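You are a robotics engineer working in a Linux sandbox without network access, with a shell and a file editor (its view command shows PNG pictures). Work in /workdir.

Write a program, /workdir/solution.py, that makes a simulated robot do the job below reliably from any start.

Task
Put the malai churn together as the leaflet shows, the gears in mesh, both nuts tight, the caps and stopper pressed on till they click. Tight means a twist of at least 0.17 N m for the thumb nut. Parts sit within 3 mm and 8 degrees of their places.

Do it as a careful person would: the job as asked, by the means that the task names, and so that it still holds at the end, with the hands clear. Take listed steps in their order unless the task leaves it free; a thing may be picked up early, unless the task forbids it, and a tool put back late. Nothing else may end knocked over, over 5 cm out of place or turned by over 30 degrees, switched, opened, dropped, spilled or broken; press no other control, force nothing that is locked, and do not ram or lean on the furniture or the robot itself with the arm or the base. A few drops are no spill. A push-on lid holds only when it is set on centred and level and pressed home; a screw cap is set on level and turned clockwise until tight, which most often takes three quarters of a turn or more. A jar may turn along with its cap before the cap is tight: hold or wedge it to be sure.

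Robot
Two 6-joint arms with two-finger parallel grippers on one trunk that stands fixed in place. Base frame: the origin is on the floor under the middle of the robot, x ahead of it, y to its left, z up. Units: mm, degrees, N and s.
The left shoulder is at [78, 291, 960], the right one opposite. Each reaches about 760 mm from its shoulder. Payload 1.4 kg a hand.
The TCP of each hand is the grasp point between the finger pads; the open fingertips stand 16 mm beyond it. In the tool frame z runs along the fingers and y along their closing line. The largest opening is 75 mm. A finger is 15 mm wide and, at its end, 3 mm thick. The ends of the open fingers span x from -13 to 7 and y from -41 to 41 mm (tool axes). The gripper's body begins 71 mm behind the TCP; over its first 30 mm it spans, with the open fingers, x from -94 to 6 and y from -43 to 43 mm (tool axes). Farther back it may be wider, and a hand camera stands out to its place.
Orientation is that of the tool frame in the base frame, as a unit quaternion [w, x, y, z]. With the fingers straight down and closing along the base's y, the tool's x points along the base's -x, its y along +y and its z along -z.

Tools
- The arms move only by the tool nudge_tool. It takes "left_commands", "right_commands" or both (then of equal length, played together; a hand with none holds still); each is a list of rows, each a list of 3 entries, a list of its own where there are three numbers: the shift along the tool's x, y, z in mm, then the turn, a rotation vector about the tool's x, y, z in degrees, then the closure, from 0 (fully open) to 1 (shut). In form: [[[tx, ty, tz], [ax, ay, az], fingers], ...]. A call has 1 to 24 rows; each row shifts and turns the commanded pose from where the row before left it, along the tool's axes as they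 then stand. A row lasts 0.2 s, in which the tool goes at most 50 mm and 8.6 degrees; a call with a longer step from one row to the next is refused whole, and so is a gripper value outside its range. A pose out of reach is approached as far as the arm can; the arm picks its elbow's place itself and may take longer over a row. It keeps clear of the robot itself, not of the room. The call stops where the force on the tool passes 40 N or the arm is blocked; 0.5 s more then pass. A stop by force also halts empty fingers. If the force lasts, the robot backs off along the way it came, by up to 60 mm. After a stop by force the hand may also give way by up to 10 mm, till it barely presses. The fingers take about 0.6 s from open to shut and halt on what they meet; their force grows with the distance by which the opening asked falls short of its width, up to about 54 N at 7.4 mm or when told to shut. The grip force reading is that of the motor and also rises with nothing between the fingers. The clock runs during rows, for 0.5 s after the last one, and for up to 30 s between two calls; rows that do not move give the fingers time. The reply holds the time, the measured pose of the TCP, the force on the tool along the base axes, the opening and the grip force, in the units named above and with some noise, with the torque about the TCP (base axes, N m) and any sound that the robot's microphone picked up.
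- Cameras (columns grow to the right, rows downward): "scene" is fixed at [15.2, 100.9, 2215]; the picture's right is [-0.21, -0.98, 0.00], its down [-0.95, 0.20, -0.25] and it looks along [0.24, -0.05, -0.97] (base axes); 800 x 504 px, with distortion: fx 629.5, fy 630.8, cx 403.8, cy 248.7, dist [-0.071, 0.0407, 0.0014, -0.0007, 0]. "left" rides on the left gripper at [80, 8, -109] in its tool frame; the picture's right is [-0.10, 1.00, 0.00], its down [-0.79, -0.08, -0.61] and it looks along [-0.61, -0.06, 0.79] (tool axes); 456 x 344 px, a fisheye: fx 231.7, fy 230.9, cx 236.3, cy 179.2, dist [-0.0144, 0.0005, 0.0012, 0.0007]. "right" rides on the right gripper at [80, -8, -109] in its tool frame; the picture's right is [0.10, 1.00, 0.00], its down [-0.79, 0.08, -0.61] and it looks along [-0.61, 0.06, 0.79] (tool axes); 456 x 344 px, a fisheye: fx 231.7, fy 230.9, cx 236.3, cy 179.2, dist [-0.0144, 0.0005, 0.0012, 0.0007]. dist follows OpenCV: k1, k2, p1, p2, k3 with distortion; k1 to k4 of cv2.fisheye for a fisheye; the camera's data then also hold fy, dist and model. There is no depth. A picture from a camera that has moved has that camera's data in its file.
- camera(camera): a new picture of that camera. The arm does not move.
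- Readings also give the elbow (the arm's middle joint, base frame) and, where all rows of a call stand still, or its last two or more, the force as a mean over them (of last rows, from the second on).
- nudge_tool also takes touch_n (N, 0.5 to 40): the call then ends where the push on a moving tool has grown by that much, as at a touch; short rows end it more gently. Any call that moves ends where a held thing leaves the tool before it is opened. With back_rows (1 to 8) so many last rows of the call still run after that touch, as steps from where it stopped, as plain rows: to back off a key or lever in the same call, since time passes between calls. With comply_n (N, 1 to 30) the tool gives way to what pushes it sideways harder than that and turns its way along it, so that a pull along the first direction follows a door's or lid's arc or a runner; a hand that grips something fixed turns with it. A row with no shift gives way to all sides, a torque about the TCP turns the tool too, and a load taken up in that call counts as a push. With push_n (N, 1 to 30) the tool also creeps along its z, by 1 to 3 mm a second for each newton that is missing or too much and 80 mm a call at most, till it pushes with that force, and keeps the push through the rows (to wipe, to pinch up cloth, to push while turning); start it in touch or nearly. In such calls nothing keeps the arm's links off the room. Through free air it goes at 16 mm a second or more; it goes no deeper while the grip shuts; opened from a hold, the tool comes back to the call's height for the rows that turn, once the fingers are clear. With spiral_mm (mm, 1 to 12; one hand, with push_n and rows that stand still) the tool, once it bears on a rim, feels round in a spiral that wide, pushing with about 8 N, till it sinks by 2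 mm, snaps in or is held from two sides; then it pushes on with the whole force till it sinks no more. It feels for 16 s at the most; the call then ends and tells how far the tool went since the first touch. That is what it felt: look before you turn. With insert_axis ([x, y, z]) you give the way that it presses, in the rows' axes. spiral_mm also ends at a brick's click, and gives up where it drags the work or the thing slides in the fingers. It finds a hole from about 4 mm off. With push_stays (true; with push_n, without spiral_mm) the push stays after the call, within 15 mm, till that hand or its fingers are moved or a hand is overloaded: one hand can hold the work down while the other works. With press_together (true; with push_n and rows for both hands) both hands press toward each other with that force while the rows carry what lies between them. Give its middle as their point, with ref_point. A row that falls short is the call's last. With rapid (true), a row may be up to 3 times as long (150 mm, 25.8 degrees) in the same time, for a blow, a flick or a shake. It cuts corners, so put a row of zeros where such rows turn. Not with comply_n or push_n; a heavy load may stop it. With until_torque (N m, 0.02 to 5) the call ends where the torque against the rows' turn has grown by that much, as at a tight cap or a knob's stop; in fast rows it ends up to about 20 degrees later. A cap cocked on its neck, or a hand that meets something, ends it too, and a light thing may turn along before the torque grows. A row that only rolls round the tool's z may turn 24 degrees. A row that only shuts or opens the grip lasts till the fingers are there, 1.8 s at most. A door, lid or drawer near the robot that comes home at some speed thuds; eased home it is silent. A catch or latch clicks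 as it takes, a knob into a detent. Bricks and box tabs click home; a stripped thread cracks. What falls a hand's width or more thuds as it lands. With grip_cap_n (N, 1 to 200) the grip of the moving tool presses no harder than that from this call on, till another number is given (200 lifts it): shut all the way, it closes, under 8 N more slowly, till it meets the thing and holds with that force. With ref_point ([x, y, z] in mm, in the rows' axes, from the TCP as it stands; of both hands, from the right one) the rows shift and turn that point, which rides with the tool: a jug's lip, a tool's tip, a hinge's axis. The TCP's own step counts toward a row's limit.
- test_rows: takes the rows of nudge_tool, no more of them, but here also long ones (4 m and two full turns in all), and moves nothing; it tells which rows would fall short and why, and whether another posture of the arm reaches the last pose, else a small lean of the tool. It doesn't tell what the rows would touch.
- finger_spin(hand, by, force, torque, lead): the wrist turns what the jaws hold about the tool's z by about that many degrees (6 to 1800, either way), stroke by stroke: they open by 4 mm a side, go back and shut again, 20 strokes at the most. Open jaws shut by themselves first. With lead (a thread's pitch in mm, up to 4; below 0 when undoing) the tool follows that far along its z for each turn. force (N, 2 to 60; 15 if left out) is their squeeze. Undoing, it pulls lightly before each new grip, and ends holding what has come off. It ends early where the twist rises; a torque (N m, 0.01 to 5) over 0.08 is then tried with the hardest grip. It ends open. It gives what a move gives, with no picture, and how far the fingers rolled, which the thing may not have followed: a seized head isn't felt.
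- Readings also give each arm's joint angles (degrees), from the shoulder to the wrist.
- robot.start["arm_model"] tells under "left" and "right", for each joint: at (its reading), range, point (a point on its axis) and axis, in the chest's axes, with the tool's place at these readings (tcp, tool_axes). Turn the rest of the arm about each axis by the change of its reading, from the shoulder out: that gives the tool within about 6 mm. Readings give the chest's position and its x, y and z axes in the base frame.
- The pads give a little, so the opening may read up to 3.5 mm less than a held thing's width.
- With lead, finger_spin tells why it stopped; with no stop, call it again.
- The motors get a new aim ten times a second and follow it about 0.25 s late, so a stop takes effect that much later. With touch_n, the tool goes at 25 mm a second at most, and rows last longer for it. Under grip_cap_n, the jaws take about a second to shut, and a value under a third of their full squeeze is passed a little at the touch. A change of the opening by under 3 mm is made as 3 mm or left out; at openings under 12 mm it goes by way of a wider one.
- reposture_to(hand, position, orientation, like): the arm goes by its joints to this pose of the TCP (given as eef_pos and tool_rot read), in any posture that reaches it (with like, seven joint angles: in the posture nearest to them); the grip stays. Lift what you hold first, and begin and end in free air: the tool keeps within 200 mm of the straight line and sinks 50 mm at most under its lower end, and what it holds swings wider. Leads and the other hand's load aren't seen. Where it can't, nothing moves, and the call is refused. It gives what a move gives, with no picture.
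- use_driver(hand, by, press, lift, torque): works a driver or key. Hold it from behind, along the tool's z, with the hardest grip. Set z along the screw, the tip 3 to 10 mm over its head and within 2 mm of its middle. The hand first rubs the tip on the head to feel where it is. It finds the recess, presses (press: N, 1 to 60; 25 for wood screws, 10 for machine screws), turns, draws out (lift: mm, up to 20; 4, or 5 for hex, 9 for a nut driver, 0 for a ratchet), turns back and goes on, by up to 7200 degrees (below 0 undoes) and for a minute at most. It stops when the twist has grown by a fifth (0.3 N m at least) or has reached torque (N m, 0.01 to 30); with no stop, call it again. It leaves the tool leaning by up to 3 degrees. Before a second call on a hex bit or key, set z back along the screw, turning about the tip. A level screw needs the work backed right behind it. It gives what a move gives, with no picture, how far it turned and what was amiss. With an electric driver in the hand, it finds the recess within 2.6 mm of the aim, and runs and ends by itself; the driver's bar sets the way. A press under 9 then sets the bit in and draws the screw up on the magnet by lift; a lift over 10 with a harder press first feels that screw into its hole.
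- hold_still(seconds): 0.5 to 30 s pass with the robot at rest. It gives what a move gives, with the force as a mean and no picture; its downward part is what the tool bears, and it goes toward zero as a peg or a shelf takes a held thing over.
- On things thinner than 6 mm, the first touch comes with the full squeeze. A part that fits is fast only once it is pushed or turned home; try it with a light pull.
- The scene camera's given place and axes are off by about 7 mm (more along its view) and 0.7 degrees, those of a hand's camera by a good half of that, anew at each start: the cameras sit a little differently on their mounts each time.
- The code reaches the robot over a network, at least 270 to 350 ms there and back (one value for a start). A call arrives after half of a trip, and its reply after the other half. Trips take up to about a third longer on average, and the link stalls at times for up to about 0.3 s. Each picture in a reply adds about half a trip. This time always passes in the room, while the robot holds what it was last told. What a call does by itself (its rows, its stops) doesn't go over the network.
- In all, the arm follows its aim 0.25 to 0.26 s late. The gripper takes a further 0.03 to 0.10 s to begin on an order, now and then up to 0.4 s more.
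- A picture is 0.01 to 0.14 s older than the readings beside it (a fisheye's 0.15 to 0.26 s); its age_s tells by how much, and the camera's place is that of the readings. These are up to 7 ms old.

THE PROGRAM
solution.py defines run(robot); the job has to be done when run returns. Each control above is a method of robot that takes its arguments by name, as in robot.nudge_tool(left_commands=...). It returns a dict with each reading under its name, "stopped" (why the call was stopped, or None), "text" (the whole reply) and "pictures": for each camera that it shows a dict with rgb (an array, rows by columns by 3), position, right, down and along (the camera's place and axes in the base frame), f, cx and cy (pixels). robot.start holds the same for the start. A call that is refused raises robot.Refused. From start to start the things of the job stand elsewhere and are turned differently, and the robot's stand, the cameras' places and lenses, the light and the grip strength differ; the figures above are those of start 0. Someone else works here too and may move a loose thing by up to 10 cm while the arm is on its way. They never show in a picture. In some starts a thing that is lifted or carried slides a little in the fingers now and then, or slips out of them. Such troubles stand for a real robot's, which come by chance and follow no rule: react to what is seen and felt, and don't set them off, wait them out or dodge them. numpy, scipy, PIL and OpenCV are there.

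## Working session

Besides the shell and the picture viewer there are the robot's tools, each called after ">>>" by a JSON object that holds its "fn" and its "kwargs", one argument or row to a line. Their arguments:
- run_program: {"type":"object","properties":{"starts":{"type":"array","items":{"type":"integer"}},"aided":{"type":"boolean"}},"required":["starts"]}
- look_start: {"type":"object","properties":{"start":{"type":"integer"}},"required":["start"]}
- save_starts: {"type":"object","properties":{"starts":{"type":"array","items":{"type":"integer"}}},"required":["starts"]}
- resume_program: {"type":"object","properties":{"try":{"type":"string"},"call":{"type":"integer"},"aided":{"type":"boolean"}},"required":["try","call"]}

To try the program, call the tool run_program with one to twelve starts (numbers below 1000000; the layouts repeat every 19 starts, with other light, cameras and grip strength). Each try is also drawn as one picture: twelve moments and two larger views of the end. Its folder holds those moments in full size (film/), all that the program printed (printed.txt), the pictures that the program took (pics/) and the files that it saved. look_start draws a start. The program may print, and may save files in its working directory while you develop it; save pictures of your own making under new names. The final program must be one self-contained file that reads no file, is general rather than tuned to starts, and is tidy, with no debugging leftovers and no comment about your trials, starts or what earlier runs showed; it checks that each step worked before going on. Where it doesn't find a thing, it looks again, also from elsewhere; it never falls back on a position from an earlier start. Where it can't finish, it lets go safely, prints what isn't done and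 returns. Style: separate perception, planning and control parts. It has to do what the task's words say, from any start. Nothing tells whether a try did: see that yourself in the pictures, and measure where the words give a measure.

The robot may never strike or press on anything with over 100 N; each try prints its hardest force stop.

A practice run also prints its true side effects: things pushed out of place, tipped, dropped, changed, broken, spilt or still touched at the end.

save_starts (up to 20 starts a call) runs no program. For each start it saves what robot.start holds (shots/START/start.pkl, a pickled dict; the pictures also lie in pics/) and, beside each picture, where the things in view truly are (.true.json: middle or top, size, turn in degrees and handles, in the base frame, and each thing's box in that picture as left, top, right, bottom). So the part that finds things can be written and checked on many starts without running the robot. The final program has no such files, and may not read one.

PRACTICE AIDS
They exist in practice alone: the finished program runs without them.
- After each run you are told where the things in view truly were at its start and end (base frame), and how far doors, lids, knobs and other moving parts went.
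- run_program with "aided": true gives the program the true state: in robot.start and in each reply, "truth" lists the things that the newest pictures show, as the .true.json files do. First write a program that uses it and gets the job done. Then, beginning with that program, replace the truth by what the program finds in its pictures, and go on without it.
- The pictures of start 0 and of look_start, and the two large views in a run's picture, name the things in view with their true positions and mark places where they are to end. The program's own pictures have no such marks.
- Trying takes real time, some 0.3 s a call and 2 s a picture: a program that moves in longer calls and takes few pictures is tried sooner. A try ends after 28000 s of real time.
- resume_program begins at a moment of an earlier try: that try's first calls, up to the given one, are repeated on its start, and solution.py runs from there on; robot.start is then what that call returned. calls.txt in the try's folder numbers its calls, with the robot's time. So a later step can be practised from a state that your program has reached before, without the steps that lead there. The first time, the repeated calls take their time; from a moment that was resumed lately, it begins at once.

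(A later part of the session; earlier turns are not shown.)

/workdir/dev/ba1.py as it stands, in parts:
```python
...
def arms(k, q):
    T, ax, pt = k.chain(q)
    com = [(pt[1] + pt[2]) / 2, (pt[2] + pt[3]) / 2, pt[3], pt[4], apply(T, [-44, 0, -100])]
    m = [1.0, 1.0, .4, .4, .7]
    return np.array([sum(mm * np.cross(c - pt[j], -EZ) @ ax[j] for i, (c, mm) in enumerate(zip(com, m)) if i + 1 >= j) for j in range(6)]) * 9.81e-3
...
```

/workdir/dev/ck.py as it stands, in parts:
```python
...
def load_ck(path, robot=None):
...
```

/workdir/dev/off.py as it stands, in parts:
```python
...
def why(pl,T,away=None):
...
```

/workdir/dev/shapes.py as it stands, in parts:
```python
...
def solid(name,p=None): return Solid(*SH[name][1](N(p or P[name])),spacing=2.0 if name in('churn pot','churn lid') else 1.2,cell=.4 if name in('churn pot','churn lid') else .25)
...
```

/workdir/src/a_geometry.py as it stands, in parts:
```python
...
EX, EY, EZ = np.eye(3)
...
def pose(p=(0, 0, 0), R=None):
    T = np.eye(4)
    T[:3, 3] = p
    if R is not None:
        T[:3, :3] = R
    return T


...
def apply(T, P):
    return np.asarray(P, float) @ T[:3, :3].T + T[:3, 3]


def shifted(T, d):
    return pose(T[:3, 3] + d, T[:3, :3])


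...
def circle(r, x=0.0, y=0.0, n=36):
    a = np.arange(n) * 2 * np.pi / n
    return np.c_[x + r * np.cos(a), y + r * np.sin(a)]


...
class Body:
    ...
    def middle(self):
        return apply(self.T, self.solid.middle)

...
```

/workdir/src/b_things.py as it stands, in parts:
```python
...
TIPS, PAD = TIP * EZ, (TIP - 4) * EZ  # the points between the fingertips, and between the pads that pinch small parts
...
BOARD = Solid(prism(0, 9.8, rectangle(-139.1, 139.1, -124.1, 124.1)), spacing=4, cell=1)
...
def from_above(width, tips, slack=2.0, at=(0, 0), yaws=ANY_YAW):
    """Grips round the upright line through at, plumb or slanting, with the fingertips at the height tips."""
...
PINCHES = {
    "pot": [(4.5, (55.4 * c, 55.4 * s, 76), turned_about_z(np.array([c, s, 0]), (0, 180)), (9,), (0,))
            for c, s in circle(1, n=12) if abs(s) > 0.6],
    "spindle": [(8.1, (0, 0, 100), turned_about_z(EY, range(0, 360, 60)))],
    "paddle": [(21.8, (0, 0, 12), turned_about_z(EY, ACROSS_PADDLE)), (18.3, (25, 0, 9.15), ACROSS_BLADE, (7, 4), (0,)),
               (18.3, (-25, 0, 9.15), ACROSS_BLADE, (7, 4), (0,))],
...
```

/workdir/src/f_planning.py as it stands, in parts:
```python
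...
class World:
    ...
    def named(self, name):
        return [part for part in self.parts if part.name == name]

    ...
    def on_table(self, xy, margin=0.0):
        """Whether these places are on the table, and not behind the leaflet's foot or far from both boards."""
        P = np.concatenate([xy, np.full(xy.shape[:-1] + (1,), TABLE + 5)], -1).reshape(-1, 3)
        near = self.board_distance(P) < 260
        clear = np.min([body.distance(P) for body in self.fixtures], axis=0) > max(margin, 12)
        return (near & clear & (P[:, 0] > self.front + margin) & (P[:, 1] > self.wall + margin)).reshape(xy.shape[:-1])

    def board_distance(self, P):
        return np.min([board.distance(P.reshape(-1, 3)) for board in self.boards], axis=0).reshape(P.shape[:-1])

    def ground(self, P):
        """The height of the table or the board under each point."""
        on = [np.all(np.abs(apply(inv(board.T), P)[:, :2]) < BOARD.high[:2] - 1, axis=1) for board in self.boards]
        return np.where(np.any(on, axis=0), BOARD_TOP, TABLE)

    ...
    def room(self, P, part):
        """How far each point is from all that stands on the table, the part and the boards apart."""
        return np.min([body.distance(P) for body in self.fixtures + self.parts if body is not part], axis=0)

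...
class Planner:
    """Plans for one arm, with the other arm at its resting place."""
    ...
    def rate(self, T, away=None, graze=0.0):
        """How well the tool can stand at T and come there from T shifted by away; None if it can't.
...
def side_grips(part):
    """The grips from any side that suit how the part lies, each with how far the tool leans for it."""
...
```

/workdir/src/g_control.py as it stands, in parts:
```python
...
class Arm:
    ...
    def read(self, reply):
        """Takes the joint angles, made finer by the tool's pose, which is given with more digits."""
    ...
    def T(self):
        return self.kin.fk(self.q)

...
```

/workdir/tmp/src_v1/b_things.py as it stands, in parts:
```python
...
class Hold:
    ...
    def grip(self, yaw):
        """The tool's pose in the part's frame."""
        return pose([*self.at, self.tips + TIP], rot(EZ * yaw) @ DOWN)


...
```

```bash
cd /workdir && cat dev/off.py dev/ck.py dev/harness.py dev/p9.py
```

```text
"""offline loader: exec src, give fake arms and views from a logged run"""
import glob, pickle, sys, os, time, json
def log(*a): print(*a)
def truth(p): return ''
def ck(j): return ''
for f in sorted(glob.glob('/workdir/src/*.py')): exec(compile(open(f).read(), f, 'exec'))
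exec(open('/workdir/dev/ck.py').read())
np.set_printoptions(precision=2, suppress=True, linewidth=190)
class FakeRobot:
    def __init__(s, start): s.start = start
def load_run(path):
    path = glob.glob(f'/workdir/runs/{path}*')[0] if not os.path.isdir(path) else path
    L = pickle.load(open(path + '/log.pkl', 'rb')); L['path'] = path
    files = sorted((f for f in glob.glob(path + '/pics/*.png') if not f.split('/')[-1].startswith('000')), key=lambda f: int(f.split('/')[-1].split('_')[0]))
    for lk, f in zip(L['looks'][::-1], files[::-1]): lk['file'] = f; assert lk['hand'] in f
    L['rig'] = Rig(FakeRobot(L['start']))
    return L
def view_of(L, lk, keep=False):
    arm = L['rig'].arms[HANDS.index(lk['hand'])]
    pic = dict(L['calls'][lk['call'] - 1][2]['pictures'][lk['hand']])
    pic['rgb'] = cv2.imread(lk['file'])[..., ::-1].copy()
    arm.q, arm.width = lk['q'], lk['width']
    arm.mount = lk['mount']
    if not keep and len(lk['errors']) == 17: arm.kin.errors = lk['errors']
    v = View(pic, arm, lk['strangers']); v.tag, v.call, v.rgb = lk['tag'], lk['call'], pic['rgb']
    return v
def sheet(ims, cols, name, scale=1):
    h = max(i.shape[0] for i in ims); w = max(i.shape[1] for i in ims)
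    rows = -(-len(ims) // cols); S = np.zeros((rows * h, cols * w, 3), np.uint8)
    for k, i in enumerate(ims): S[k // cols * h:k // cols * h + i.shape[0], k % cols * w:k % cols * w + i.shape[1]] = i
    if scale != 1: S = cv2.resize(S, None, fx=scale, fy=scale, interpolation=cv2.INTER_AREA if scale < 1 else cv2.INTER_CUBIC)
    cv2.imwrite('/workdir/tmp/' + name + '.png', S[..., ::-1])
def zoom(v, centre, half, size=300, bodies=(), others=(), text=None, gain=1.0, extra=()):
    """crop round a 3d point; half in mm"""
    c = v.project(np.array(centre, float)); hp = half * v.focal[0] / np.linalg.norm(centre - v.T[:3, 3]); k = size / 2 / hp
    M = np.array([[k, 0, size / 2 - k * c[0]], [0, k, size / 2 - k * c[1]]])
    im = cv2.warpAffine(v.rgb, M, (size, size), flags=cv2.INTER_CUBIC)
    if gain != 1: im = (255 * (im / 255.) ** (1 / gain)).astype(np.uint8)
    for b in bodies:
        e = edges_of(b, v, [o for o in others if o is not b])
        if e is not None:
            for p in e.uv * k + M[:, 2]: cv2.circle(im, tuple(np.rint(p * 16).astype(int).tolist()), 10, (0, 255, 0), -1, cv2.LINE_AA, 4)
    for P, col in extra:
        for p in v.project(np.atleast_2d(P)) * k + M[:, 2]: cv2.circle(im, tuple(np.rint(p * 16).astype(int).tolist()), 14, col, -1, cv2.LINE_AA, 4)
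    if text: cv2.putText(im, text, (3, 13), cv2.FONT_HERSHEY_SIMPLEX, .42, (255, 0, 255), 1, cv2.LINE_AA)
    return im
def truth_of(L):
    T={}
    for r in [L['start']]+[c[2] for c in L['calls']]:
        seen={}
        for t in r.get('truth') or []: seen.setdefault(t['name'],[]).append(t)
        for k,v in seen.items(): T.setdefault(k,v)
    return T
def overlay(v, bodies, k=2):
    im = cv2.resize(v.rgb, None, fx=k, fy=k, interpolation=cv2.INTER_CUBIC)
    for b in bodies:
        e = edges_of(b, v, [o for o in bodies if o is not b])
        if e is not None:
            for p in (e.uv + .5) * k - .5: cv2.circle(im, tuple(np.rint(p * 16).astype(int).tolist()), 12, (255, 0, 255), -1, cv2.LINE_AA, 4)
    return im
def dataset(pattern='01[23]_*', recal=False):
    out=[]
    for path in sorted(glob.glob('/workdir/runs/'+pattern)):
        L=load_run(path); arms=L['rig'].arms
        al=[view_of(L,lk) for lk in L['looks'] if lk['tag']!='mount']; vs=[v for v in al if v.tag=='survey']
        if recal or not os.path.exists(path+'/cal.pkl'):
            boards=[find_board([v for v in vs if v.arm is arm],side)[1] for arm,side in zip(arms,(1,-1))]
            for views,rs in ((vs,(25,18,12,8,5,3,3,2,2)),(al,(5,3,3,2,2,2))):
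                for v in al: v.locate()
                calibrate(arms,views,boards,boards,rs)
            pickle.dump(dict(errors=[a.kin.errors for a in arms],boards=[b.T for b in boards]),open(path+'/cal.pkl','wb'))
        c=pickle.load(open(path+'/cal.pkl','rb'))
        for a,e in zip(arms,c['errors']): a.kin.errors=e.copy()
        for v in al: v.locate()
        L['views']=al; L['boards']=[Body('board',BOARD,t) for t in c['boards']]; L['n']=int(path.split('start')[-1])
        L['parts']=[t for t in L['start']['truth'] if 'board' not in t['name'] and 'leaf' not in t['name']]
        out.append(L)
    return out
def near_views(L, c, dmax=215):
    c=np.array(c,float); vs=[v for v in L['views'] if np.linalg.norm(v.T[:3,3]-c)<dmax and v.shows(v.project(c+np.array([[0,0,0],[12,0,0],[-12,0,0],[0,12,0],[0,-12,0]]))).all()]
    return sorted(vs,key=lambda v:np.linalg.norm(v.T[:3,3]-c))
AB = {'churn pot':'pot','churn spindle':'spindle','churn paddle':'paddle','paddle spacer':'spacer','churn lid':'lid','brass bush':'bush','small gear':'gear','thrust ring':'ring','crank gear':'crank','axle cap':'axle cap','spindle cap':'spindle cap','filler stopper':'stopper','thumb nut':'nut'}
def load_world(n):
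    d=pickle.load(open(f'/workdir/tmp/w{n}.pkl','rb')); W=World(); W.front,W.wall=d['front'],d['wall']
    W.fixtures.append(Body('leaflet',LEAFLET,d['leaf'])); W.boards=[Body('board',BOARD,T) for T in d['boards']]
    for name,T,flat in d['parts']: b=Body(name,SOLIDS[name],T); b.flat=flat; W.parts.append(b)
    rig=Rig(FakeRobot(d['start']))
    for a,e,m in zip(rig.arms,d['errors'],d['mounts']): a.kin.errors=e; a.mount=m; a.q=a.home; a.width=40
    return W,rig.arms
def why(pl,T,away=None):
    away = -30 * T[:3, 2] if away is None else away
    for nm,d,lim in (('at',0*EZ,-1.2),('near',5*unit(away),1),('high',away,1)):
        q=pl.kin.ik(shifted(T,d))
        if q is None:
            q=pl.kin.ik(shifted(T,d),-4)
            return nm+' ik '+('far' if q is None else 'j%d'%(1+np.argmin(np.minimum(q-pl.kin.limits[:,0],pl.kin.limits[:,1]-q))))
        if pl.clearance(q,False)<lim:
            hand=carried(pl.kin.fk(q),pl.hand); upper,fore=pl.kin.link_balls(q); balls=np.vstack([hand,fore])
            c=[((b.distance(balls[:,:3])-balls[:,3]).min(),b.name) for b in pl.world.bodies if b not in pl.ignore]+[((balls[:,2]-balls[:,3]).min()-TABLE,'table'),((balls[:,1]-balls[:,3]).min()-pl.world.wall-10,'wall'),(gap_between(balls,pl.strangers)-8,'other'),(gap_between(hand,upper)+8,'self')]
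            return nm+' '+min(c)[1]
    return 'ok'
# ---- checkpoints ----
import pickle, zlib, io, os, glob
def picture_file(d, v):
    fs = sorted((f for f in glob.glob(getattr(v, 'folder', d) + '/pics/*.png') if not f.split('/')[-1].startswith('000')), key=lambda f: int(f.split('/')[-1].split('_')[0]))
    v.folder = getattr(v, 'folder', d); return fs[v.index]
def _named():
    d = {('S', k): v for k, v in SOLIDS.items()}; d.update({('S', 'SLAB'): SLAB, ('S', 'BOARD'): BOARD, ('S', 'LEAFLET'): LEAFLET})
    d.update({('P', k): v for k, v in enumerate(LEAFLET_STEPS)})
    d.update({('C', k): v for k, v in globals().items() if isinstance(v, type) and v.__module__ == Body.__module__})
    return d
def _new(c): return c.__new__(c)
def save_ck(obj, path):
    ids = {id(v): k for k, v in _named().items()}; ids[id(_new)] = ('F', '_new')
    class P(pickle.Pickler):
        def persistent_id(s, o):
            if type(o).__name__ in ('Logged', 'FakeRobot'): return ('R', 0)
            return ids.get(id(o))
        def reducer_override(s, o):
            if id(type(o)) in ids and not isinstance(o, (type, Exception)):
                st = dict(o.__dict__)
                if isinstance(o, View): st['light'] = None
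                return _new, (type(o),), st
            return NotImplemented
    f = io.BytesIO(); P(f).dump(obj); open(path, 'wb').write(zlib.compress(f.getvalue(), 1))
def load_ck(path, robot=None):
    d = _named(); d[('R', 0)] = robot; made = []
    def new(c): o = c.__new__(c); made.append(o); return o
    d[('F', '_new')] = new
    class U(pickle.Unpickler):
        def persistent_load(s, k): return d[tuple(k)]
    obj = U(io.BytesIO(zlib.decompress(open(path, 'rb').read()))).load()
    for o in made:
        if isinstance(o, View): o.rgb = cv2.imread(picture_file(os.path.dirname(path), o))[..., ::-1].copy(); o.light = cv2.GaussianBlur(LINEAR[o.rgb], (0, 0), 0.6)
    return obj
# ---- dev harness ----
import pickle, time, traceback, os, sys
cv2.setNumThreads(1)
np.set_printoptions(precision=2, suppress=True, linewidth=170)
CALLS, LOOKS, NOTES, TAG = [], [], [], [None]
LOGF = open('log.txt', 'w')
TROUBLES, T0 = [], time.time()
class Enough(BaseException): pass
def log(*a):
    print(f'[{len(CALLS)} {time.process_time():.0f}s]', *a, *([f'wall {time.time() - T0:.0f}'] if a[0] == '=====' else []), file=LOGF, flush=True)
    if a[0] == '=====': TROUBLES.append(0)
    if a[0] in ('TROUBLE', 'RESTAGE'): TROUBLES.append(TROUBLES.pop() + (1 if a[0] == 'TROUBLE' else 0.5) if TROUBLES else 1)
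    if TROUBLES and TROUBLES[-1] >= 4 or len(CALLS) > 2300: raise Enough()
class Logged:
    def __init__(s, robot): s.robot = robot; s.start = robot.start; s.Refused = robot.Refused; s.truth = {}; s.note(robot.start)
    def note(s, r):
        seen = {}
        for t in r.get('truth') or []: seen.setdefault(t['name'], []).append(t)
        s.truth.update(seen)
    def __getattr__(s, name):
        def f(**kw):
            r = getattr(s.robot, name)(**kw); s.note(r)
            k = {a: b for a, b in r.items() if a != 'pictures' and (a != 'text' or r['stopped'] or 'heard' in b or name not in ('nudge_tool', 'camera'))}
            k['pictures'] = {c: {a: b for a, b in p.items() if a != 'rgb'} for c, p in (r.get('pictures') or {}).items()}
            CALLS.append((name, kw, k)); return r
        return f
_look = Arm.look
def look(self):
    v = _look(self); v.call = len(CALLS); v.index = len(LOOKS)
    LOOKS.append(dict(call=len(CALLS), hand=self.hand, q=v.q, width=v.width, strangers=v.strangers[v.strangers[:, 3] > 8].astype(np.float32), tag=TAG[0], by=sys._getframe(1).f_code.co_name, held=self.held and (self.held.body.name, self.held.T.copy()), white=self.white, errors=self.kin.errors.copy(), mount=self.mount.copy(), strain=self.aim - self.reading))
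    return v
Arm.look = look
_learn = Friction.learn
def learn(self, way, load, lead):
    NOTES.append(('friction', id(self), way.copy(), load.copy(), lead.copy(), self.lead(way, load))); _learn(self, way, load, lead)
Friction.learn = learn
SENDS = []
_send = Arm.send
def send(self, aims, *a, **o):
    rec = dict(hand=self.hand, by=sys._getframe(1).f_code.co_name, call=len(CALLS), aim0=self.aim.copy(), r0=self.reading.copy(), q0=self.q.copy(), aims=np.array(aims), way=self.way.copy(),
               held=self.held.body.name if self.held else None, burden=self.burden, terms=self.friction.terms.copy(), goal=sys._getframe(1).f_locals.get('last'), load=self.kin.gravity(self.q))
    try: return _send(self, aims, *a, **o)
    finally: rec.update(r1=self.reading.copy(), q1=self.q.copy(), load1=self.kin.gravity(self.q), force=self.force.copy()); SENDS.append(rec)
Arm.send = send
AB = {'churn pot':'pot','churn spindle':'spindle','churn paddle':'paddle','paddle spacer':'spacer','churn lid':'lid','brass bush':'bush','small gear':'gear','thrust ring':'ring','crank gear':'crank','axle cap':'axle cap','spindle cap':'spindle cap','filler stopper':'stopper','thumb nut':'nut'}
ROBOT = [None]
def truth(part):
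    ts = [t for k, v in ROBOT[0].truth.items() if AB.get(k) == part.name for t in v]
    if not ts: return ''
    t = min(ts, key=lambda t: np.linalg.norm(part.middle - t['centre']))
    return 'TRUE %s yaw %d tilt %d err %s' % (t['centre'], t['yaw'], t.get('tilt', 0), (part.middle - t['centre']).round(1))
def ck(job):
    save_ck(job, f'ck_{len(CALLS)}.pkl'); return f'ck_{len(CALLS)} rss {resource.getrusage(0).ru_maxrss // 1024}'
import resource
_run = run
def run(robot):
    lg = ROBOT[0] = Logged(robot)
    try: _run(lg)
    except Enough: print('ENOUGH', len(CALLS))
    except Exception: TROUBLES.clear(); log(traceback.format_exc()); print(traceback.format_exc()[-150:])
    finally:
        st = {a: b for a, b in robot.start.items() if a != 'pictures'}
        st['pictures'] = {c: {a: b for a, b in p.items() if a != 'rgb'} for c, p in (robot.start.get('pictures') or {}).items()}
        pickle.dump(dict(start=st, calls=CALLS, looks=LOOKS, notes=NOTES, sends=SENDS), open('log.pkl', 'wb'))
def lagt(arm): return (arm.aim - arm.reading - arm.lead(arm.q, np.array([0,0,0,0,0,1.])))[5] * Arm.STIFFNESS[5]
def pots(): return [(t['centre'], t['yaw']) for t in ROBOT[0].truth['churn pot']]
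def picture_file(d, v):
    d = getattr(v, 'folder', d); v.folder = d
    fs = sorted((f for f in glob.glob(d + '/pics/*.png') if not f.split('/')[-1].startswith('000')), key=lambda f: int(f.split('/')[-1].split('_')[0]))
    return fs[v.index]
def run(robot):
    job = load_ck('/workdir/runs/020_start7/ck_161.pkl', robot)
    arm, churn, place = job.rig.arms[1], job.churn, LEAFLET_STEPS[8]
    nut = [p for p in job.world.parts if p.name == 'nut' and p.middle[2] > 800][0]
    arm.open_to(47)
    for n, torques in enumerate(([0.1, 0.15, 0.2, 0.25, 0.3], [0.25, 0.35, 0.45, 0.55, 0.7, 0.85, 1.0])):
        churn.see(arm.look(), True)
        point = churn.seat(place, 0)[:3, 3]; point[2] += 4 + TIP
        stroke = Planner(job.world, arm, 47, [nut]).stroke(point)
        job.mover.rise(arm, 8)
        arm.follow([stroke[4]], free=False); arm.follow(stroke[5:7], free=False)
        arm.relax(); churn.see(arm.look())
        point[:2] = churn.seat(place, 0)[:2, 3]
        arm.trim(0 * EZ, point, within=0.6)
        arm.closure = 1.0; arm.send([arm.aim], grip_cap_n=200)
        log(' shut', arm.T[:3, 3] - point, arm.width, CALLS[-1][2][arm.hand + '_finger_force'], truth(nut), pots())
        point = arm.T[:3, 3]; R0 = arm.T[:3, :3]
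        for torque in torques:
            for rep in range(5):
                before = arm.T
                q = arm.kin.ik(pose(point, rot(EZ * (difference(arm.T, pose(point, R0))[5] - 1.0)) @ R0), 0)
                way = np.clip((q - arm.q) * 5, -1, 1) * [1, .5, .5, 0, 0, 0]; way[5] = 1
                aim = q + arm.lead(q, way)
                aim[5] = arm.reading[5] + arm.lead(q, way)[5] + torque / Arm.STIFFNESS[5]
                arm.send([(aim + arm.aim) / 2, aim, aim, aim])
                gave = -difference(arm.T, before)[5]
                log('  t %.2f gave %.1f' % (torque, gave), 'lag %.3f' % lagt(arm), arm.width, CALLS[-1][2][arm.hand + '_wrist_torque'], arm.force, arm.T[:3, 3] - point, 'j6 %.1f' % arm.q[5])
                if gave < 0.5: break
            arm.look(); log('    ', truth(nut), pots())
        arm.relax(); arm.open_to(47)
    job.mover.rise(arm, 30); arm.look()
```

```bash
cd /workdir && sed -n 292,339p src/g_control.py; sed -n 1,345p src/h_job.py
```

```text
class Mover:
    """Moves the arms along free ways; only one of them is away from its resting place at a time."""

    def __init__(self, rig, world):
        self.rig, self.world = rig, world

    def travel(self, arm, q, **options):
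        if q is None:
            raise Trouble(f"that is out of the {arm.hand} arm's reach")
        if q is not arm.home:
            self.park(self.rig.other(arm))
        planner = Planner(self.world, arm)
        legs = planner.route(arm.q, q, **options) or planner.detour(arm.q, q)
        if legs is None:
            raise Trouble(f"there is no free way for the {arm.hand} arm")
        arm.refresh()
        arm.follow(*legs)

    def travel_to(self, arm, T, **options):
        self.travel(arm, arm.kin.ik(T, 0.0), **options)

    def park(self, arm):
        if np.abs(arm.q - arm.home).max() > 4:
            self.travel(arm, arm.home)

    def glide(self, arm, T, pace=0.5, free=True):
        leg = Planner(self.world, arm).straight(arm.T, T)
        if leg is None:
            raise Trouble(f"the {arm.hand} arm cannot go straight on")
        arm.follow(leg, pace=pace, free=free)

    def rise(self, arm, by):
        leg = Planner(self.world, arm).raised(arm.q, arm.T[2, 3] + by)
        if leg:
            arm.follow(leg, pace=0.5, free=False)

    def lower(self, arm, T):
        """Goes down to T in stages, so that the force stays low if the part sticks."""
        for _ in range(8):
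            above = arm.T[2, 3] - T[2, 3]
            self.glide(arm, shifted(T, EZ * max(0.0, above - 24)), 0.3, False)
            sank = above - (arm.T[2, 3] - T[2, 3])
            log(' lower %.1f %.1f' % (above, sank), arm.force)  #D
            if above <= 24 or sank < 12:
                break


# ======================================================================================================
# The job: finding things
# ======================================================================================================

class Scout:
    """Looks round with the hand cameras, and keeps the world up to date."""

    STATIONS = [(300, 310, 965, 0, -8), (370, 330, 960, 40, 5), (300, 320, 965, 90, -5), (400, 300, 960, -25, 15),
                (330, 170, 965, -20, -6), (400, 130, 965, -85, 5), (270, 90, 975, -50, 10), (290, 250, 965, -100, -12)]

    def __init__(self, mover):
        self.mover, self.world, self.arms, self.album = mover, mover.world, mover.rig.arms, []

    def survey(self):
        """Pictures of the whole table, from well above all that stands on it."""
        views = []
        for arm in self.arms:
            self.mover.park(arm)
        for arm in self.arms:
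            arm.refresh()
            for q in itertools.starmap(arm.station, self.STATIONS):
                if q is not None:
                    arm.follow([q])
                    views.append(arm.look().past_cargo())
            arm.follow([arm.home])
        return views

    def get_bearings(self):
        """Finds the cameras' mounts, the arms' errors and all that is on the table. Returns the pot."""
        world = self.world
        for arm in self.arms:
            arm.follow([arm.home])
        for arm in self.arms:
            arm.follow([arm.station(330, 300, 960, 0, 10)])
            views = []
            for width in (20, 48, OPEN):
                arm.open_to(width)
                views.append(arm.look())
            arm.mount, borne = find_mount(views, arm.mount)
            log('mount', borne)  #D
            arm.follow([arm.home])
        self.album = views = self.survey()
        own = {arm: [view for view in views if view.arm is arm] for arm in self.arms}
        world.boards = [find_board(own[arm], side)[1] for arm, side in zip(self.arms, (1, -1))]
        borne = calibrate(self.arms, views, world.boards, world.boards, (25, 18, 12, 8, 5, 3, 3, 2, 2))
        for arm in self.arms:
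            arm.white = table_colour(own[arm], world.boards)
        world.front, world.wall = find_table_edges(views, world.boards)
        world.fixtures.append(find_leaflet(views, world.boards)[1])
        score, pot = find_pot(views, (180, -300), (700, 300))
        score2, spindle, holder = find_spindle(views, world.boards)
        log('bearings %.2f %.2f %.2f' % (borne, score, score2), truth(pot), truth(spindle), world.front, world.wall)  #D
        world.parts += [pot, spindle, holder]
        for name in KINDS:
            self.search(name, views)
        return pot

    def look_at(self, point, size):
        """Pictures of all within size of a point, from three sides."""
        arm = min(self.arms, key=lambda arm: level_distance(point, arm.kin.foot))
        outward, views = heading(point - arm.kin.foot), []
        for swerve in (55, 0, -55) if arm.q[5] < 0 else (-55, 0, 55):
            q = Planner(self.world, arm).viewpoint(point, size, outward + swerve)
            if q is not None:
                self.mover.travel(arm, q)
                views.append(arm.look())
        if len(self.album) < 60 and views:
            self.album = self.album + views
            calibrate(self.arms, self.album, self.world.boards, self.world.boards, (3, 2))
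        return views

    def wanting(self, name):
        """How many of the named parts are still to be found."""
        return sum(place.name == name for place in LEAFLET_STEPS) - len(self.world.named(name))

    def examine(self, name, spot):
        """Looks closely at a spot where the named part may be, and notes what is there."""
        views = self.look_at(spot, SOLIDS[name].radius + 5)
        names = next((pair for pair in LOOKALIKES if name in pair), [name])
        score, part = strongest(recognise(other, spot, views, self.world) for other in names) if views else (0, None)
        log('examine', name, spot[:2], '%.2f' % score, part and (part.name, 'tilt %.0f' % tilt(part.T), bool(part.flat), truth(part)), [int(np.linalg.norm(v.T[:3, 3] - spot)) for v in views])  #D
        enough = max(0.25, 0.33 - 0.035 * self.world.setbacks) if part and part.name == name else 0.33
        if score > enough and all(np.linalg.norm(part.middle - other.middle) > 14 for other in self.world.parts):
            self.world.parts.append(part)

    def search(self, name, views, tries=3, by_colour=True):
        """Examines what may be the named part in the views, till there are as many as the leaflet shows."""
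        tried, tries = [], tries + self.wanting(name)
        while self.wanting(name) > 0 and len(tried) < tries:
            spots = sightings(views, self.world, name if by_colour else None)
            spot = next((spot for spot in spots if all(level_distance(spot, old) > 20 for old in tried)), None)
            if spot is None:
                break
            tried.append(spot)
            self.examine(name, centred(spot, nearest(views, spot, 4), name) if by_colour else spot)

    def find_again(self, part, nearby=False):
        """Seeks a part round about where it was and on that very spot, there first if it is thought to be nearby."""
        self.world.parts.remove(part)
        spot = np.array([*part.middle[:2], BOARD_TOP + 5])
        wanting = self.wanting(part.name)
        if part.name == "spindle":
            return
        ways = [lambda: self.search(part.name, self.look_at(spot, 110), 1), lambda: self.examine(part.name, spot)]
        for way in ways[::-1] if nearby else ways:
            if self.wanting(part.name) == wanting:
                way()

    def find_anywhere(self, name):
        """Seeks a part on the whole table: from high up, then by outline alone, then from nearer."""
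        views = self.survey()
        if name == "spindle":
            score, spindle, _ = find_spindle(views, self.world.boards)
            self.world.parts += [spindle] * (score > 0.3)
            return
        self.search(name, views)
        self.search(name, views, by_colour=False)
        for board, x, y in itertools.product(self.world.boards, (-110, 110), (-100, 100)):
            if self.wanting(name) > 0:
                self.search(name, self.look_at(apply(board.T, [x, y, 15]), 110), 1)

    def inspect(self, churn):
        """Fits the churn anew to pictures of it from three sides."""
        churn.views = []
        if not any([churn.see(view) for view in self.look_at(apply(churn["pot"].T, EZ * RIM), 50)]):
            self.find_churn(churn)

    def find_churn(self, churn):
        middle = churn["pot"].middle[:2]
        score, found = find_pot(self.survey(), middle - 200, middle + 200, churn["lid"] is not None)
        log('FOUND CHURN %.2f' % score, truth(found))  #D
        if score > 0.25:
            churn.relocate(found)


# ======================================================================================================
# The job: handling things
# ======================================================================================================

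class Missing(Trouble):
    """A part is not where it was thought to be."""

    def __init__(self, part):
        super().__init__(f"the {part.name} is not where it was")
        self.part = part


class Misfit(Trouble):
    """A part does not go into its place."""


class Handler:
    """Takes parts and puts them down, watching all the while."""

    def __init__(self, mover):
        self.mover, self.world = mover, mover.world

    def confirm(self, part, view):
        """Fits a part that is about to be taken to a picture from just above it."""
        before, others = part.T, self.world.near(part)
        spread = [3, 3, 0.3, 0.3, 0.3, 5] if part.flat else [3, 3, 0.5, 1.5, 1.5, 2]
        stayed, moved = part.at(before), part.at(before)
        slide(moved, [view], others, lattice(7))
        borne, twin = strongest((fit(twin, [view], information(spread) + spin_lock(part), others), twin)
                                for twin in (stayed, moved))
        alike = likeness(twin, [view], []) if part.name in KINDS else 1.0
        log('confirm', part.name, 'borne %.2f alike %.2f' % (borne, alike), difference(twin.T, before), truth(twin))  #D
        if borne < (0.12 if alike > 0.25 else 0.45) or borne + alike < (0.55 if part.name in KINDS else 1.22):
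            raise Missing(part)
        part.T = twin.T

    def watch(self, arm):
        """Checks the part in the hand and how it sits there. Returns the picture."""
        if not arm.grips(arm.held.grip.width):
            raise Trouble(f"the {arm.held.body.name} has slipped")
        view = arm.look()
        see_held(view)
        return view.past_cargo()

    def come_down(self, arm, point, goal, slack):
        """Brings a point of the tool, which is a little over the goal, down to within slack of it."""
        high = lambda: apply(arm.T, point)[2] - goal[2]
        arm.relax()
        arm.trim(point, goal - arm.drift(point) * max(high() - slack / 2, 0), 1.0)
        for attempt in range(3):
            if high() <= slack or arm.dip(high() - slack / 2 + 0.4 * attempt, point) < 0.1 and attempt:
                break

    def pick(self, arm, part, grip):
        mover, T = self.mover, part.T @ grip.T
        mover.travel_to(arm, backed(T, 30))
        arm.open_to(grip.width + 12)
        self.confirm(part, arm.look())
        T, point = part.T @ grip.T, apply(inv(grip.T), grip.pinch)
        mover.glide(arm, shifted(T, EZ * 4))
        log(' at', difference(arm.T, T), 'lean %.0f' % lean(T), arm.hand, arm.q.round())  #D
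        self.come_down(arm, point, apply(T, point), grip.slack)
        guess = inv(arm.T) @ part.T
        arm.shut()
        log(' closed', difference(arm.T, T), arm.width, grip.width)  #D
        if not arm.grips(grip.width):
            arm.open_to(grip.width + 12)
            self.withdraw(arm)
            raise Missing(part)
        arm.held = Held(part, grip, shifted(guess, -EY * apply(guess, grip.pinch)[1]))
        if see_taken(arm.look()) < 0.25 and part.solid.radius > 30:
            self.let_go(arm, 12)
            self.withdraw(arm)
            raise Missing(part)
        arm.burden = WEIGHTS.get(part.name, 0.0)
        mover.rise(arm, 35)

    def let_go(self, arm, gap=8.0):
        held, arm.burden = arm.held, 0.0
        arm.relax()
        held.body.T, arm.held = arm.T @ held.T, None
        arm.open_to(held.grip.width + gap)

    def withdraw(self, arm):
        """Draws the open hand back; where one finger is under the part, it does so level at first."""
        if abs(arm.T[2, 1]) > 0.45:
            self.mover.glide(arm, shifted(arm.T, 24 * unit(arm.T[:3, 2] * [-1, -1, 0]) + EZ), 0.2, False)
        self.mover.glide(arm, backed(arm.T, 30), 0.3, False)

    def put_down(self, arm, T):
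        """Puts the part in the hand down at the pose T, or as near to that as its place in the hand allows."""
        mover, held = self.mover, arm.held
        high = lambda tool: held.body_at(tool).bottom - held.body.at(T).bottom
        tool = T @ held.grip.T
        mover.travel_to(arm, backed(tool, 30), cruise=TABLE + 25 if held.body.name == "pot" else CRUISE)
        self.watch(arm)
        if Planner(self.world, arm).rate(T @ inv(held.T), 8 * EZ, 2.0) is not None:
            tool = T @ inv(held.T)
        mover.glide(arm, shifted(tool, EZ * (8 - high(tool))), free=False)
        arm.burden = 0.0
        mover.glide(arm, shifted(tool, EZ * (-1 - high(tool))), 0.3, False)
        for _ in range(3):
            above = high(arm.T)
            log(' put high %.1f' % above, difference(arm.T @ held.T, T), 'lean %.0f' % lean(arm.T), arm.force)  #D
            if above < 1.0 or arm.dip(above + 1) < 0.3 and above < 3:
                break
        self.let_go(arm, 12 if held.body.name == "pot" else 8)
        self.withdraw(arm)

    def drag(self, arm, part, tool, shift):
        """Sets the shut fingertips on a part's top, and draws it along the ground."""
        thought = part.middle
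        self.mover.travel_to(arm, backed(tool, 30))
        arm.open_to(0)
        self.confirm(part, arm.look())
        tool = shifted(tool, part.middle - thought)
        self.mover.glide(arm, shifted(tool, EZ * 4))
        self.come_down(arm, TIPS, apply(tool, TIPS), 0.5)
        start = apply(arm.T, TIPS)
        log(' drag from', start - apply(tool, TIPS), arm.force)  #D
        self.mover.glide(arm, shifted(tool, shift + 3 * unit(shift) - 4 * EZ), 0.15, False)
        part.T = shifted(part.T, (apply(arm.T, TIPS) - start) * [1, 1, 0])
        log(' drag to', apply(arm.T, TIPS) - apply(tool, TIPS), arm.force, truth(part))  #D
        self.mover.rise(arm, 30)

    def unload(self, arm):
        """Empties the hand after a mishap. Tells whether the part was still in it."""
        held = arm.held
        arm.shut()
        if arm.grips(held.grip.width):
            self.mover.rise(arm, 30)
            self.put_down(arm, held.origin)
            return True
        self.let_go(arm)
        self.mover.rise(arm, 40)
        return False


class Fitter:
    """Fits parts to the churn."""

    def __init__(self, handler, scout, churn):
        self.handler, self.scout, self.churn = handler, scout, churn
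        self.mover, self.world, self.rig = handler.mover, handler.world, handler.mover.rig
        self.unsure = set()

    def approach(self, arm, place, yaw):
        """Brings the part over its place, and makes sure that the churn is still there."""
        for _ in range(3):
            self.mover.travel_to(arm, self.churn.hover(place, yaw) @ inv(arm.held.T))
            if self.churn.see(self.handler.watch(arm)):
                return
            self.scout.find_churn(self.churn)
        raise Trouble("the churn is not to be seen")

    def aim_at(self, arm, place, k, yaw):
        """Hovers over a mouth, and trims till the part is in line with it."""
        churn, within = self.churn, place.mouths[k][2] * (1 if place.mouths[k] is place.mouths[-1] else 1.5)
        turn_within = math.inf if place.yaws is ANY_YAW else 0.5 if place.name == "lid" else 2.0
        self.mover.glide(arm, churn.mouth(place, k, yaw, 6) @ inv(arm.held.T), free=False)
        arm.relax()
        for attempt in range(5):
            churn.see(self.handler.watch(arm))
            point, mouth, now = arm.held.T[:3, 3], churn.mouth(place, k, yaw), arm.T @ arm.held.T
            goal, turn = mouth[:3, 3] - arm.drift(point) * (now[2, 3] - mouth[2, 3]), difference(mouth, now)[5]
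            log(' hover gap %.1f' % (now[2, 3] - mouth[2, 3]), 'miss', (goal - now[:3, 3])[:2], 'turn', difference(mouth, now)[3:])  #D
            if level_distance(goal, now[:3, 3]) < within and abs(turn) < turn_within or attempt == 4:
                break
            arm.trim(point, goal, 0.7 * within, turn, 0.8 * turn_within)

    def enter(self, arm, place, k, yaw):
        """Gets the part started into or onto a mouth. Tells whether that worked."""
        self.aim_at(arm, place, k, yaw)
        point, mouth = arm.held.T[:3, 3], self.churn.mouth(place, k, yaw)
        depth = lambda: mouth[2, 3] - apply(arm.T, point)[2]
        enough = min(5.0, mouth[2, 3] - self.churn.seat(place, yaw, place.drop)[2, 3] - 2.5)
        for more in (2, 4, 7, 10):
            arm.dip(enough + more - depth(), point)
            log(' dip to %.1f of %.1f' % (depth(), enough), arm.force)  #D
            if depth() >= enough:
                return True
        arm.look()  #D
        for radius in (1.0, 2.0):
            arm.wiggle(point, radius, radius * (1 if place.name == "lid" else 7))
            log(' wiggled to %.1f of %.1f' % (depth(), enough), arm.force)  #D
            if depth() >= enough:
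                return True
        return place.home == "click" and depth() > 1.5

    def press_home(self, arm, high, clicks):
        """Presses harder and harder till a click is heard or, if none is due, till the part is down."""
        for force in (8, 14, 20, 26):
            if self.rig.clicks > clicks if clicks is not None else force > 14 and high() < 1.5:
                break
            arm.press(force)
            log(' PRESSED %.1f' % high(), arm.force)  #D

    def insert(self, arm, place, yaw):
        """Takes the part from over its place down to its seat. Tells whether it got there."""
        seat, clicks = lambda above=0.0: self.churn.seat(place, yaw, place.drop + above), self.rig.clicks
        high = lambda: (arm.T @ arm.held.T)[2, 3] - seat()[2, 3]
        if not all(self.enter(arm, place, k, yaw) for k in range(len(place.mouths))):
            return self.rig.clicks > clicks
        for attempt in range(3):
            if high() > 2.5:
                self.mover.lower(arm, seat(-2) @ inv(arm.held.T))
            log(' DOWN', difference(arm.T @ arm.held.T, seat()), arm.force)  #D
            if high() < 3.5 or place.pressed or attempt == 2:
                break
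            arm.look()  #D
```

```bash
cd /workdir && cat > dev/r5.py <<'E'
exec(open('/workdir/dev/off.py').read())
import collections
job=load_ck('/workdir/runs/025_start12/ck_437.pkl'); world=job.world; part=world.named('ring')[0]; arm=job.rig.arms[1]
print(part.middle, [ (p.name,p.middle.round()) for p in world.parts if np.linalg.norm(p.middle-part.middle)<150])
print(world.boards[1].T, BOARD.high)
P = apply(part.T, part.solid.points)
top, grips = P[P[:, 2] > P[:, 2].max() - 1].mean(0), [grip for grip, _ in side_grips(part)]
grips = grips[::len(grips) // 60 + 1]
shut, opened = Planner(world, arm, 0.0, [part]), Planner(world, arm, PINCHES[part.name][0][0] + 12, [part])
tools = [pose(top - R @ TIPS, R) for R in (grip.T[:3, :3] for grip in from_above(0, 0))]
print(len(tools), collections.Counter(why(shut,t) for t in tools))
tools = [tool for tool in tools if shut.rate(tool) is not None]
for shift in np.vstack([np.c_[circle(distance, n=12), np.zeros(12)] for distance in (14, 28, 50, 80)]):
    swept = np.vstack([P[::4] + shift * share + EZ for share in (0.33, 0.67, 1)])
    level = world.ground(top + shift[None]) == world.ground(top[None])
    count = sum(opened.rate(shifted(part.T, shift) @ grip.T) is not None for grip in grips)
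    print(shift.round(), level, world.board_distance(swept).min().round(1), world.room(swept, part).min().round(1), world.on_table(P[:, :2] + shift[:2], 8).all(), sum(shut.rate(shifted(tool, shift)) is not None for tool in tools), count)
E
python3 dev/r5.py; grep -n "def from_above" -A22 src/b_things.py; grep -n "TIPS" src/*.py | head
```

```text
[ 212.47 -369.45  741.91] [('nut', array([ 278., -313.,  758.])), ('spindle cap', array([ 235., -281.,  758.])), ('ring', array([ 212., -369.,  742.]))]
[[   1.      0.01    0.    365.61]
 [  -0.01    1.      0.   -303.15]
 [   0.      0.      1.    740.  ]
 [   0.      0.      0.      1.  ]] [140.1 125.1  10.8]
120 Counter({'at slab': 53, 'at ik far': 32, 'at ik j3': 18, 'at board': 6, 'at ik j6': 4, 'at nut': 3, 'near slab': 2, 'at spindle cap': 1, 'ok': 1})
[14.  0.  0.] [False] -4.9 47.0 True 0 0
[12.  7.  0.] [ True] -4.9 43.4 True 0 0
[ 7. 12.  0.] [ True] -4.9 44.4 True 0 0
[ 0. 14.  0.] [ True] 2.0 49.1 True 1 0
[-7. 12.  0.] [ True] 3.3 55.9 True 0 0
[-12.   7.   0.] [ True] 4.3 58.5 True 0 0
[-14.   0.   0.] [ True] 4.7 60.3 True 0 0
[-12.  -7.   0.] [ True] 4.3 61.2 True 0 0
[ -7. -12.   0.] [ True] 3.3 61.0 True 1 0
[ -0. -14.   0.] [ True] 2.0 59.7 True 1 0
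[  7. -12.   0.] [ True] -4.9 57.6 True 0 0
[12. -7.  0.] [ True] -4.9 53.4 True 0 0
[28.  0.  0.] [False] -4.9 39.1 True 0 0
[24. 14.  0.] [False] -4.9 30.6 True 0 0
[14. 24.  0.] [False] -4.9 32.7 True 0 0
[ 0. 28.  0.] [ True] 2.0 42.0 True 1 0
[-14.  24.   0.] [ True] 4.8 50.1 True 0 0
[-24.  14.   0.] [ True] 7.7 60.6 False 0 0
[-28.   0.   0.] [ True] 8.8 64.0 False 0 0
[-24. -14.   0.] [ True] 7.6 65.7 False 0 0
[-14. -24.   0.] [ True] 4.7 65.3 True 0 0
[ -0. -28.   0.] [ True] 2.0 62.8 True 1 0
[ 14. -24.   0.] [False] -4.9 58.8 True 0 0
[ 24. -14.   0.] [False] -4.9 52.8 True 0 0
[50.  0.  0.] [False] -4.9 33.5 True 0 0
[43. 25.  0.] [False] -4.9 14.6 True 0 0
[25. 43.  0.] [False] -4.9 19.0 True 0 0
[ 0. 50.  0.] [ True] 2.0 21.6 True 1 0
[-25.  43.   0.] [ True] 8.0 41.3 False 0 0
[-43.  25.   0.] [ True] 13.7 64.0 False 0 0
[-50.   0.   0.] [ True] 15.8 70.0 False 0 0
[-43. -25.   0.] [ True] 13.6 72.8 False 0 0
[-25. -43.   0.] [ True] 7.8 72.1 False 0 0
[ -0. -50.   0.] [ True] 2.0 68.1 True 0 0
[ 25. -43.   0.] [False] -4.9 61.4 True 0 0
[ 43. -25.   0.] [False] -4.9 53.1 True 0 0
[80.  0.  0.] [False] -4.9 33.2 True 0 0
[69. 40.  0.] [False] -4.9 5.4 True 0 0
[40. 69.  0.] [False] -4.9 7.6 True 0 0
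[ 0. 80.  0.] [ True] 2.0 6.1 True 1 0
[-40.  69.   0.] [ True] 12.8 40.6 False 0 0
[-69.  40.   0.] [ True] 22.2 63.9 False 0 0
[-80.   0.   0.] [ True] 25.6 77.2 False 0 0
[-69. -40.   0.] [ True] 22.0 82.5 False 0 0
[-40. -69.   0.] [ True] 12.4 81.5 False 0 0
[ -0. -80.   0.] [ True] 2.0 75.8 True 0 4
[ 40. -69.   0.] [ True] -4.9 65.5 True 0 3
[ 69. -40.   0.] [False] -4.9 52.7 True 0 0
105:def from_above(width, tips, slack=2.0, at=(0, 0), yaws=ANY_YAW):
106-    """Grips round the upright line through at, plumb or slanting, with the fingertips at the height tips."""
107-    grips, pinch = [], np.array([*at, tips + 4])
108-    for slant, yaw in itertools.product(SLANTS, yaws):
109-        R, offset = rot(EZ * yaw) @ rot(-EY * slant) @ DOWN, slant / 10
110-        reach = (4 - (5.6 - abs(offset)) * abs(R[2, 0])) / -R[2, 2]
111-        grips.append(Grip(pose(pinch - R @ [offset, 0, TIP - reach], R), pinch, width, slack, abs(slant) / 5))
112-    return grips
113-
114-
115-def from_any_side(width, pinch, closings=None, reaches=(9, 6, 3), offsets=(0, 3, -3, -6)):
116-    """Grips that pinch a point along one of the closing lines, with the fingertips past it by one of the reaches."""
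117-    for closing in np.c_[circle(1, n=24), np.zeros(24)] if closings is None else closings:
118-        for angle in range(0, 360, 10):
119-            z = rot(closing * angle) @ (EX if closing[2] else -EZ)
120-            R = np.array([np.cross(closing, z), closing, z]).T
121-            for reach, offset in itertools.product(reaches, offsets):
122-                if offset >= -3 - 0.9 * reach:
123-                    cost = (9 - reach + abs(offset)) / 3 + 8 * abs(closing[1] * closing[2])
124-                    yield Grip(pose(pinch + R @ [-offset, 0, reach - TIP], R), pinch, width, cost=cost)
125-
126-
127-def turned_about_z(axis, yaws):
src/b_things.py:6:TIPS, PAD = TIP * EZ, (TIP - 4) * EZ  # the points between the fingertips, and between the pads that pinch small parts
src/f_planning.py:325:    tools = [pose(top - R @ TIPS, R) for R in (grip.T[:3, :3] for grip in from_above(0, 0))]
src/h_job.py:253:        self.come_down(arm, TIPS, apply(tool, TIPS), 0.5)
src/h_job.py:254:        start = apply(arm.T, TIPS)
src/h_job.py:255:        log(' drag from', start - apply(tool, TIPS), arm.force)  #D
src/h_job.py:257:        part.T = shifted(part.T, (apply(arm.T, TIPS) - start) * [1, 1, 0])
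src/h_job.py:258:        log(' drag to', apply(arm.T, TIPS) - apply(tool, TIPS), arm.force, truth(part))  #D
src/h_job.py:412:        self.mover.travel_to(arm, pose(top(45) - R @ TIPS, R))
src/h_job.py:415:        self.mover.glide(arm, pose(top(12) - R @ TIPS, R))
src/h_job.py:416:        self.handler.come_down(arm, TIPS, top(0), 1.0)
```

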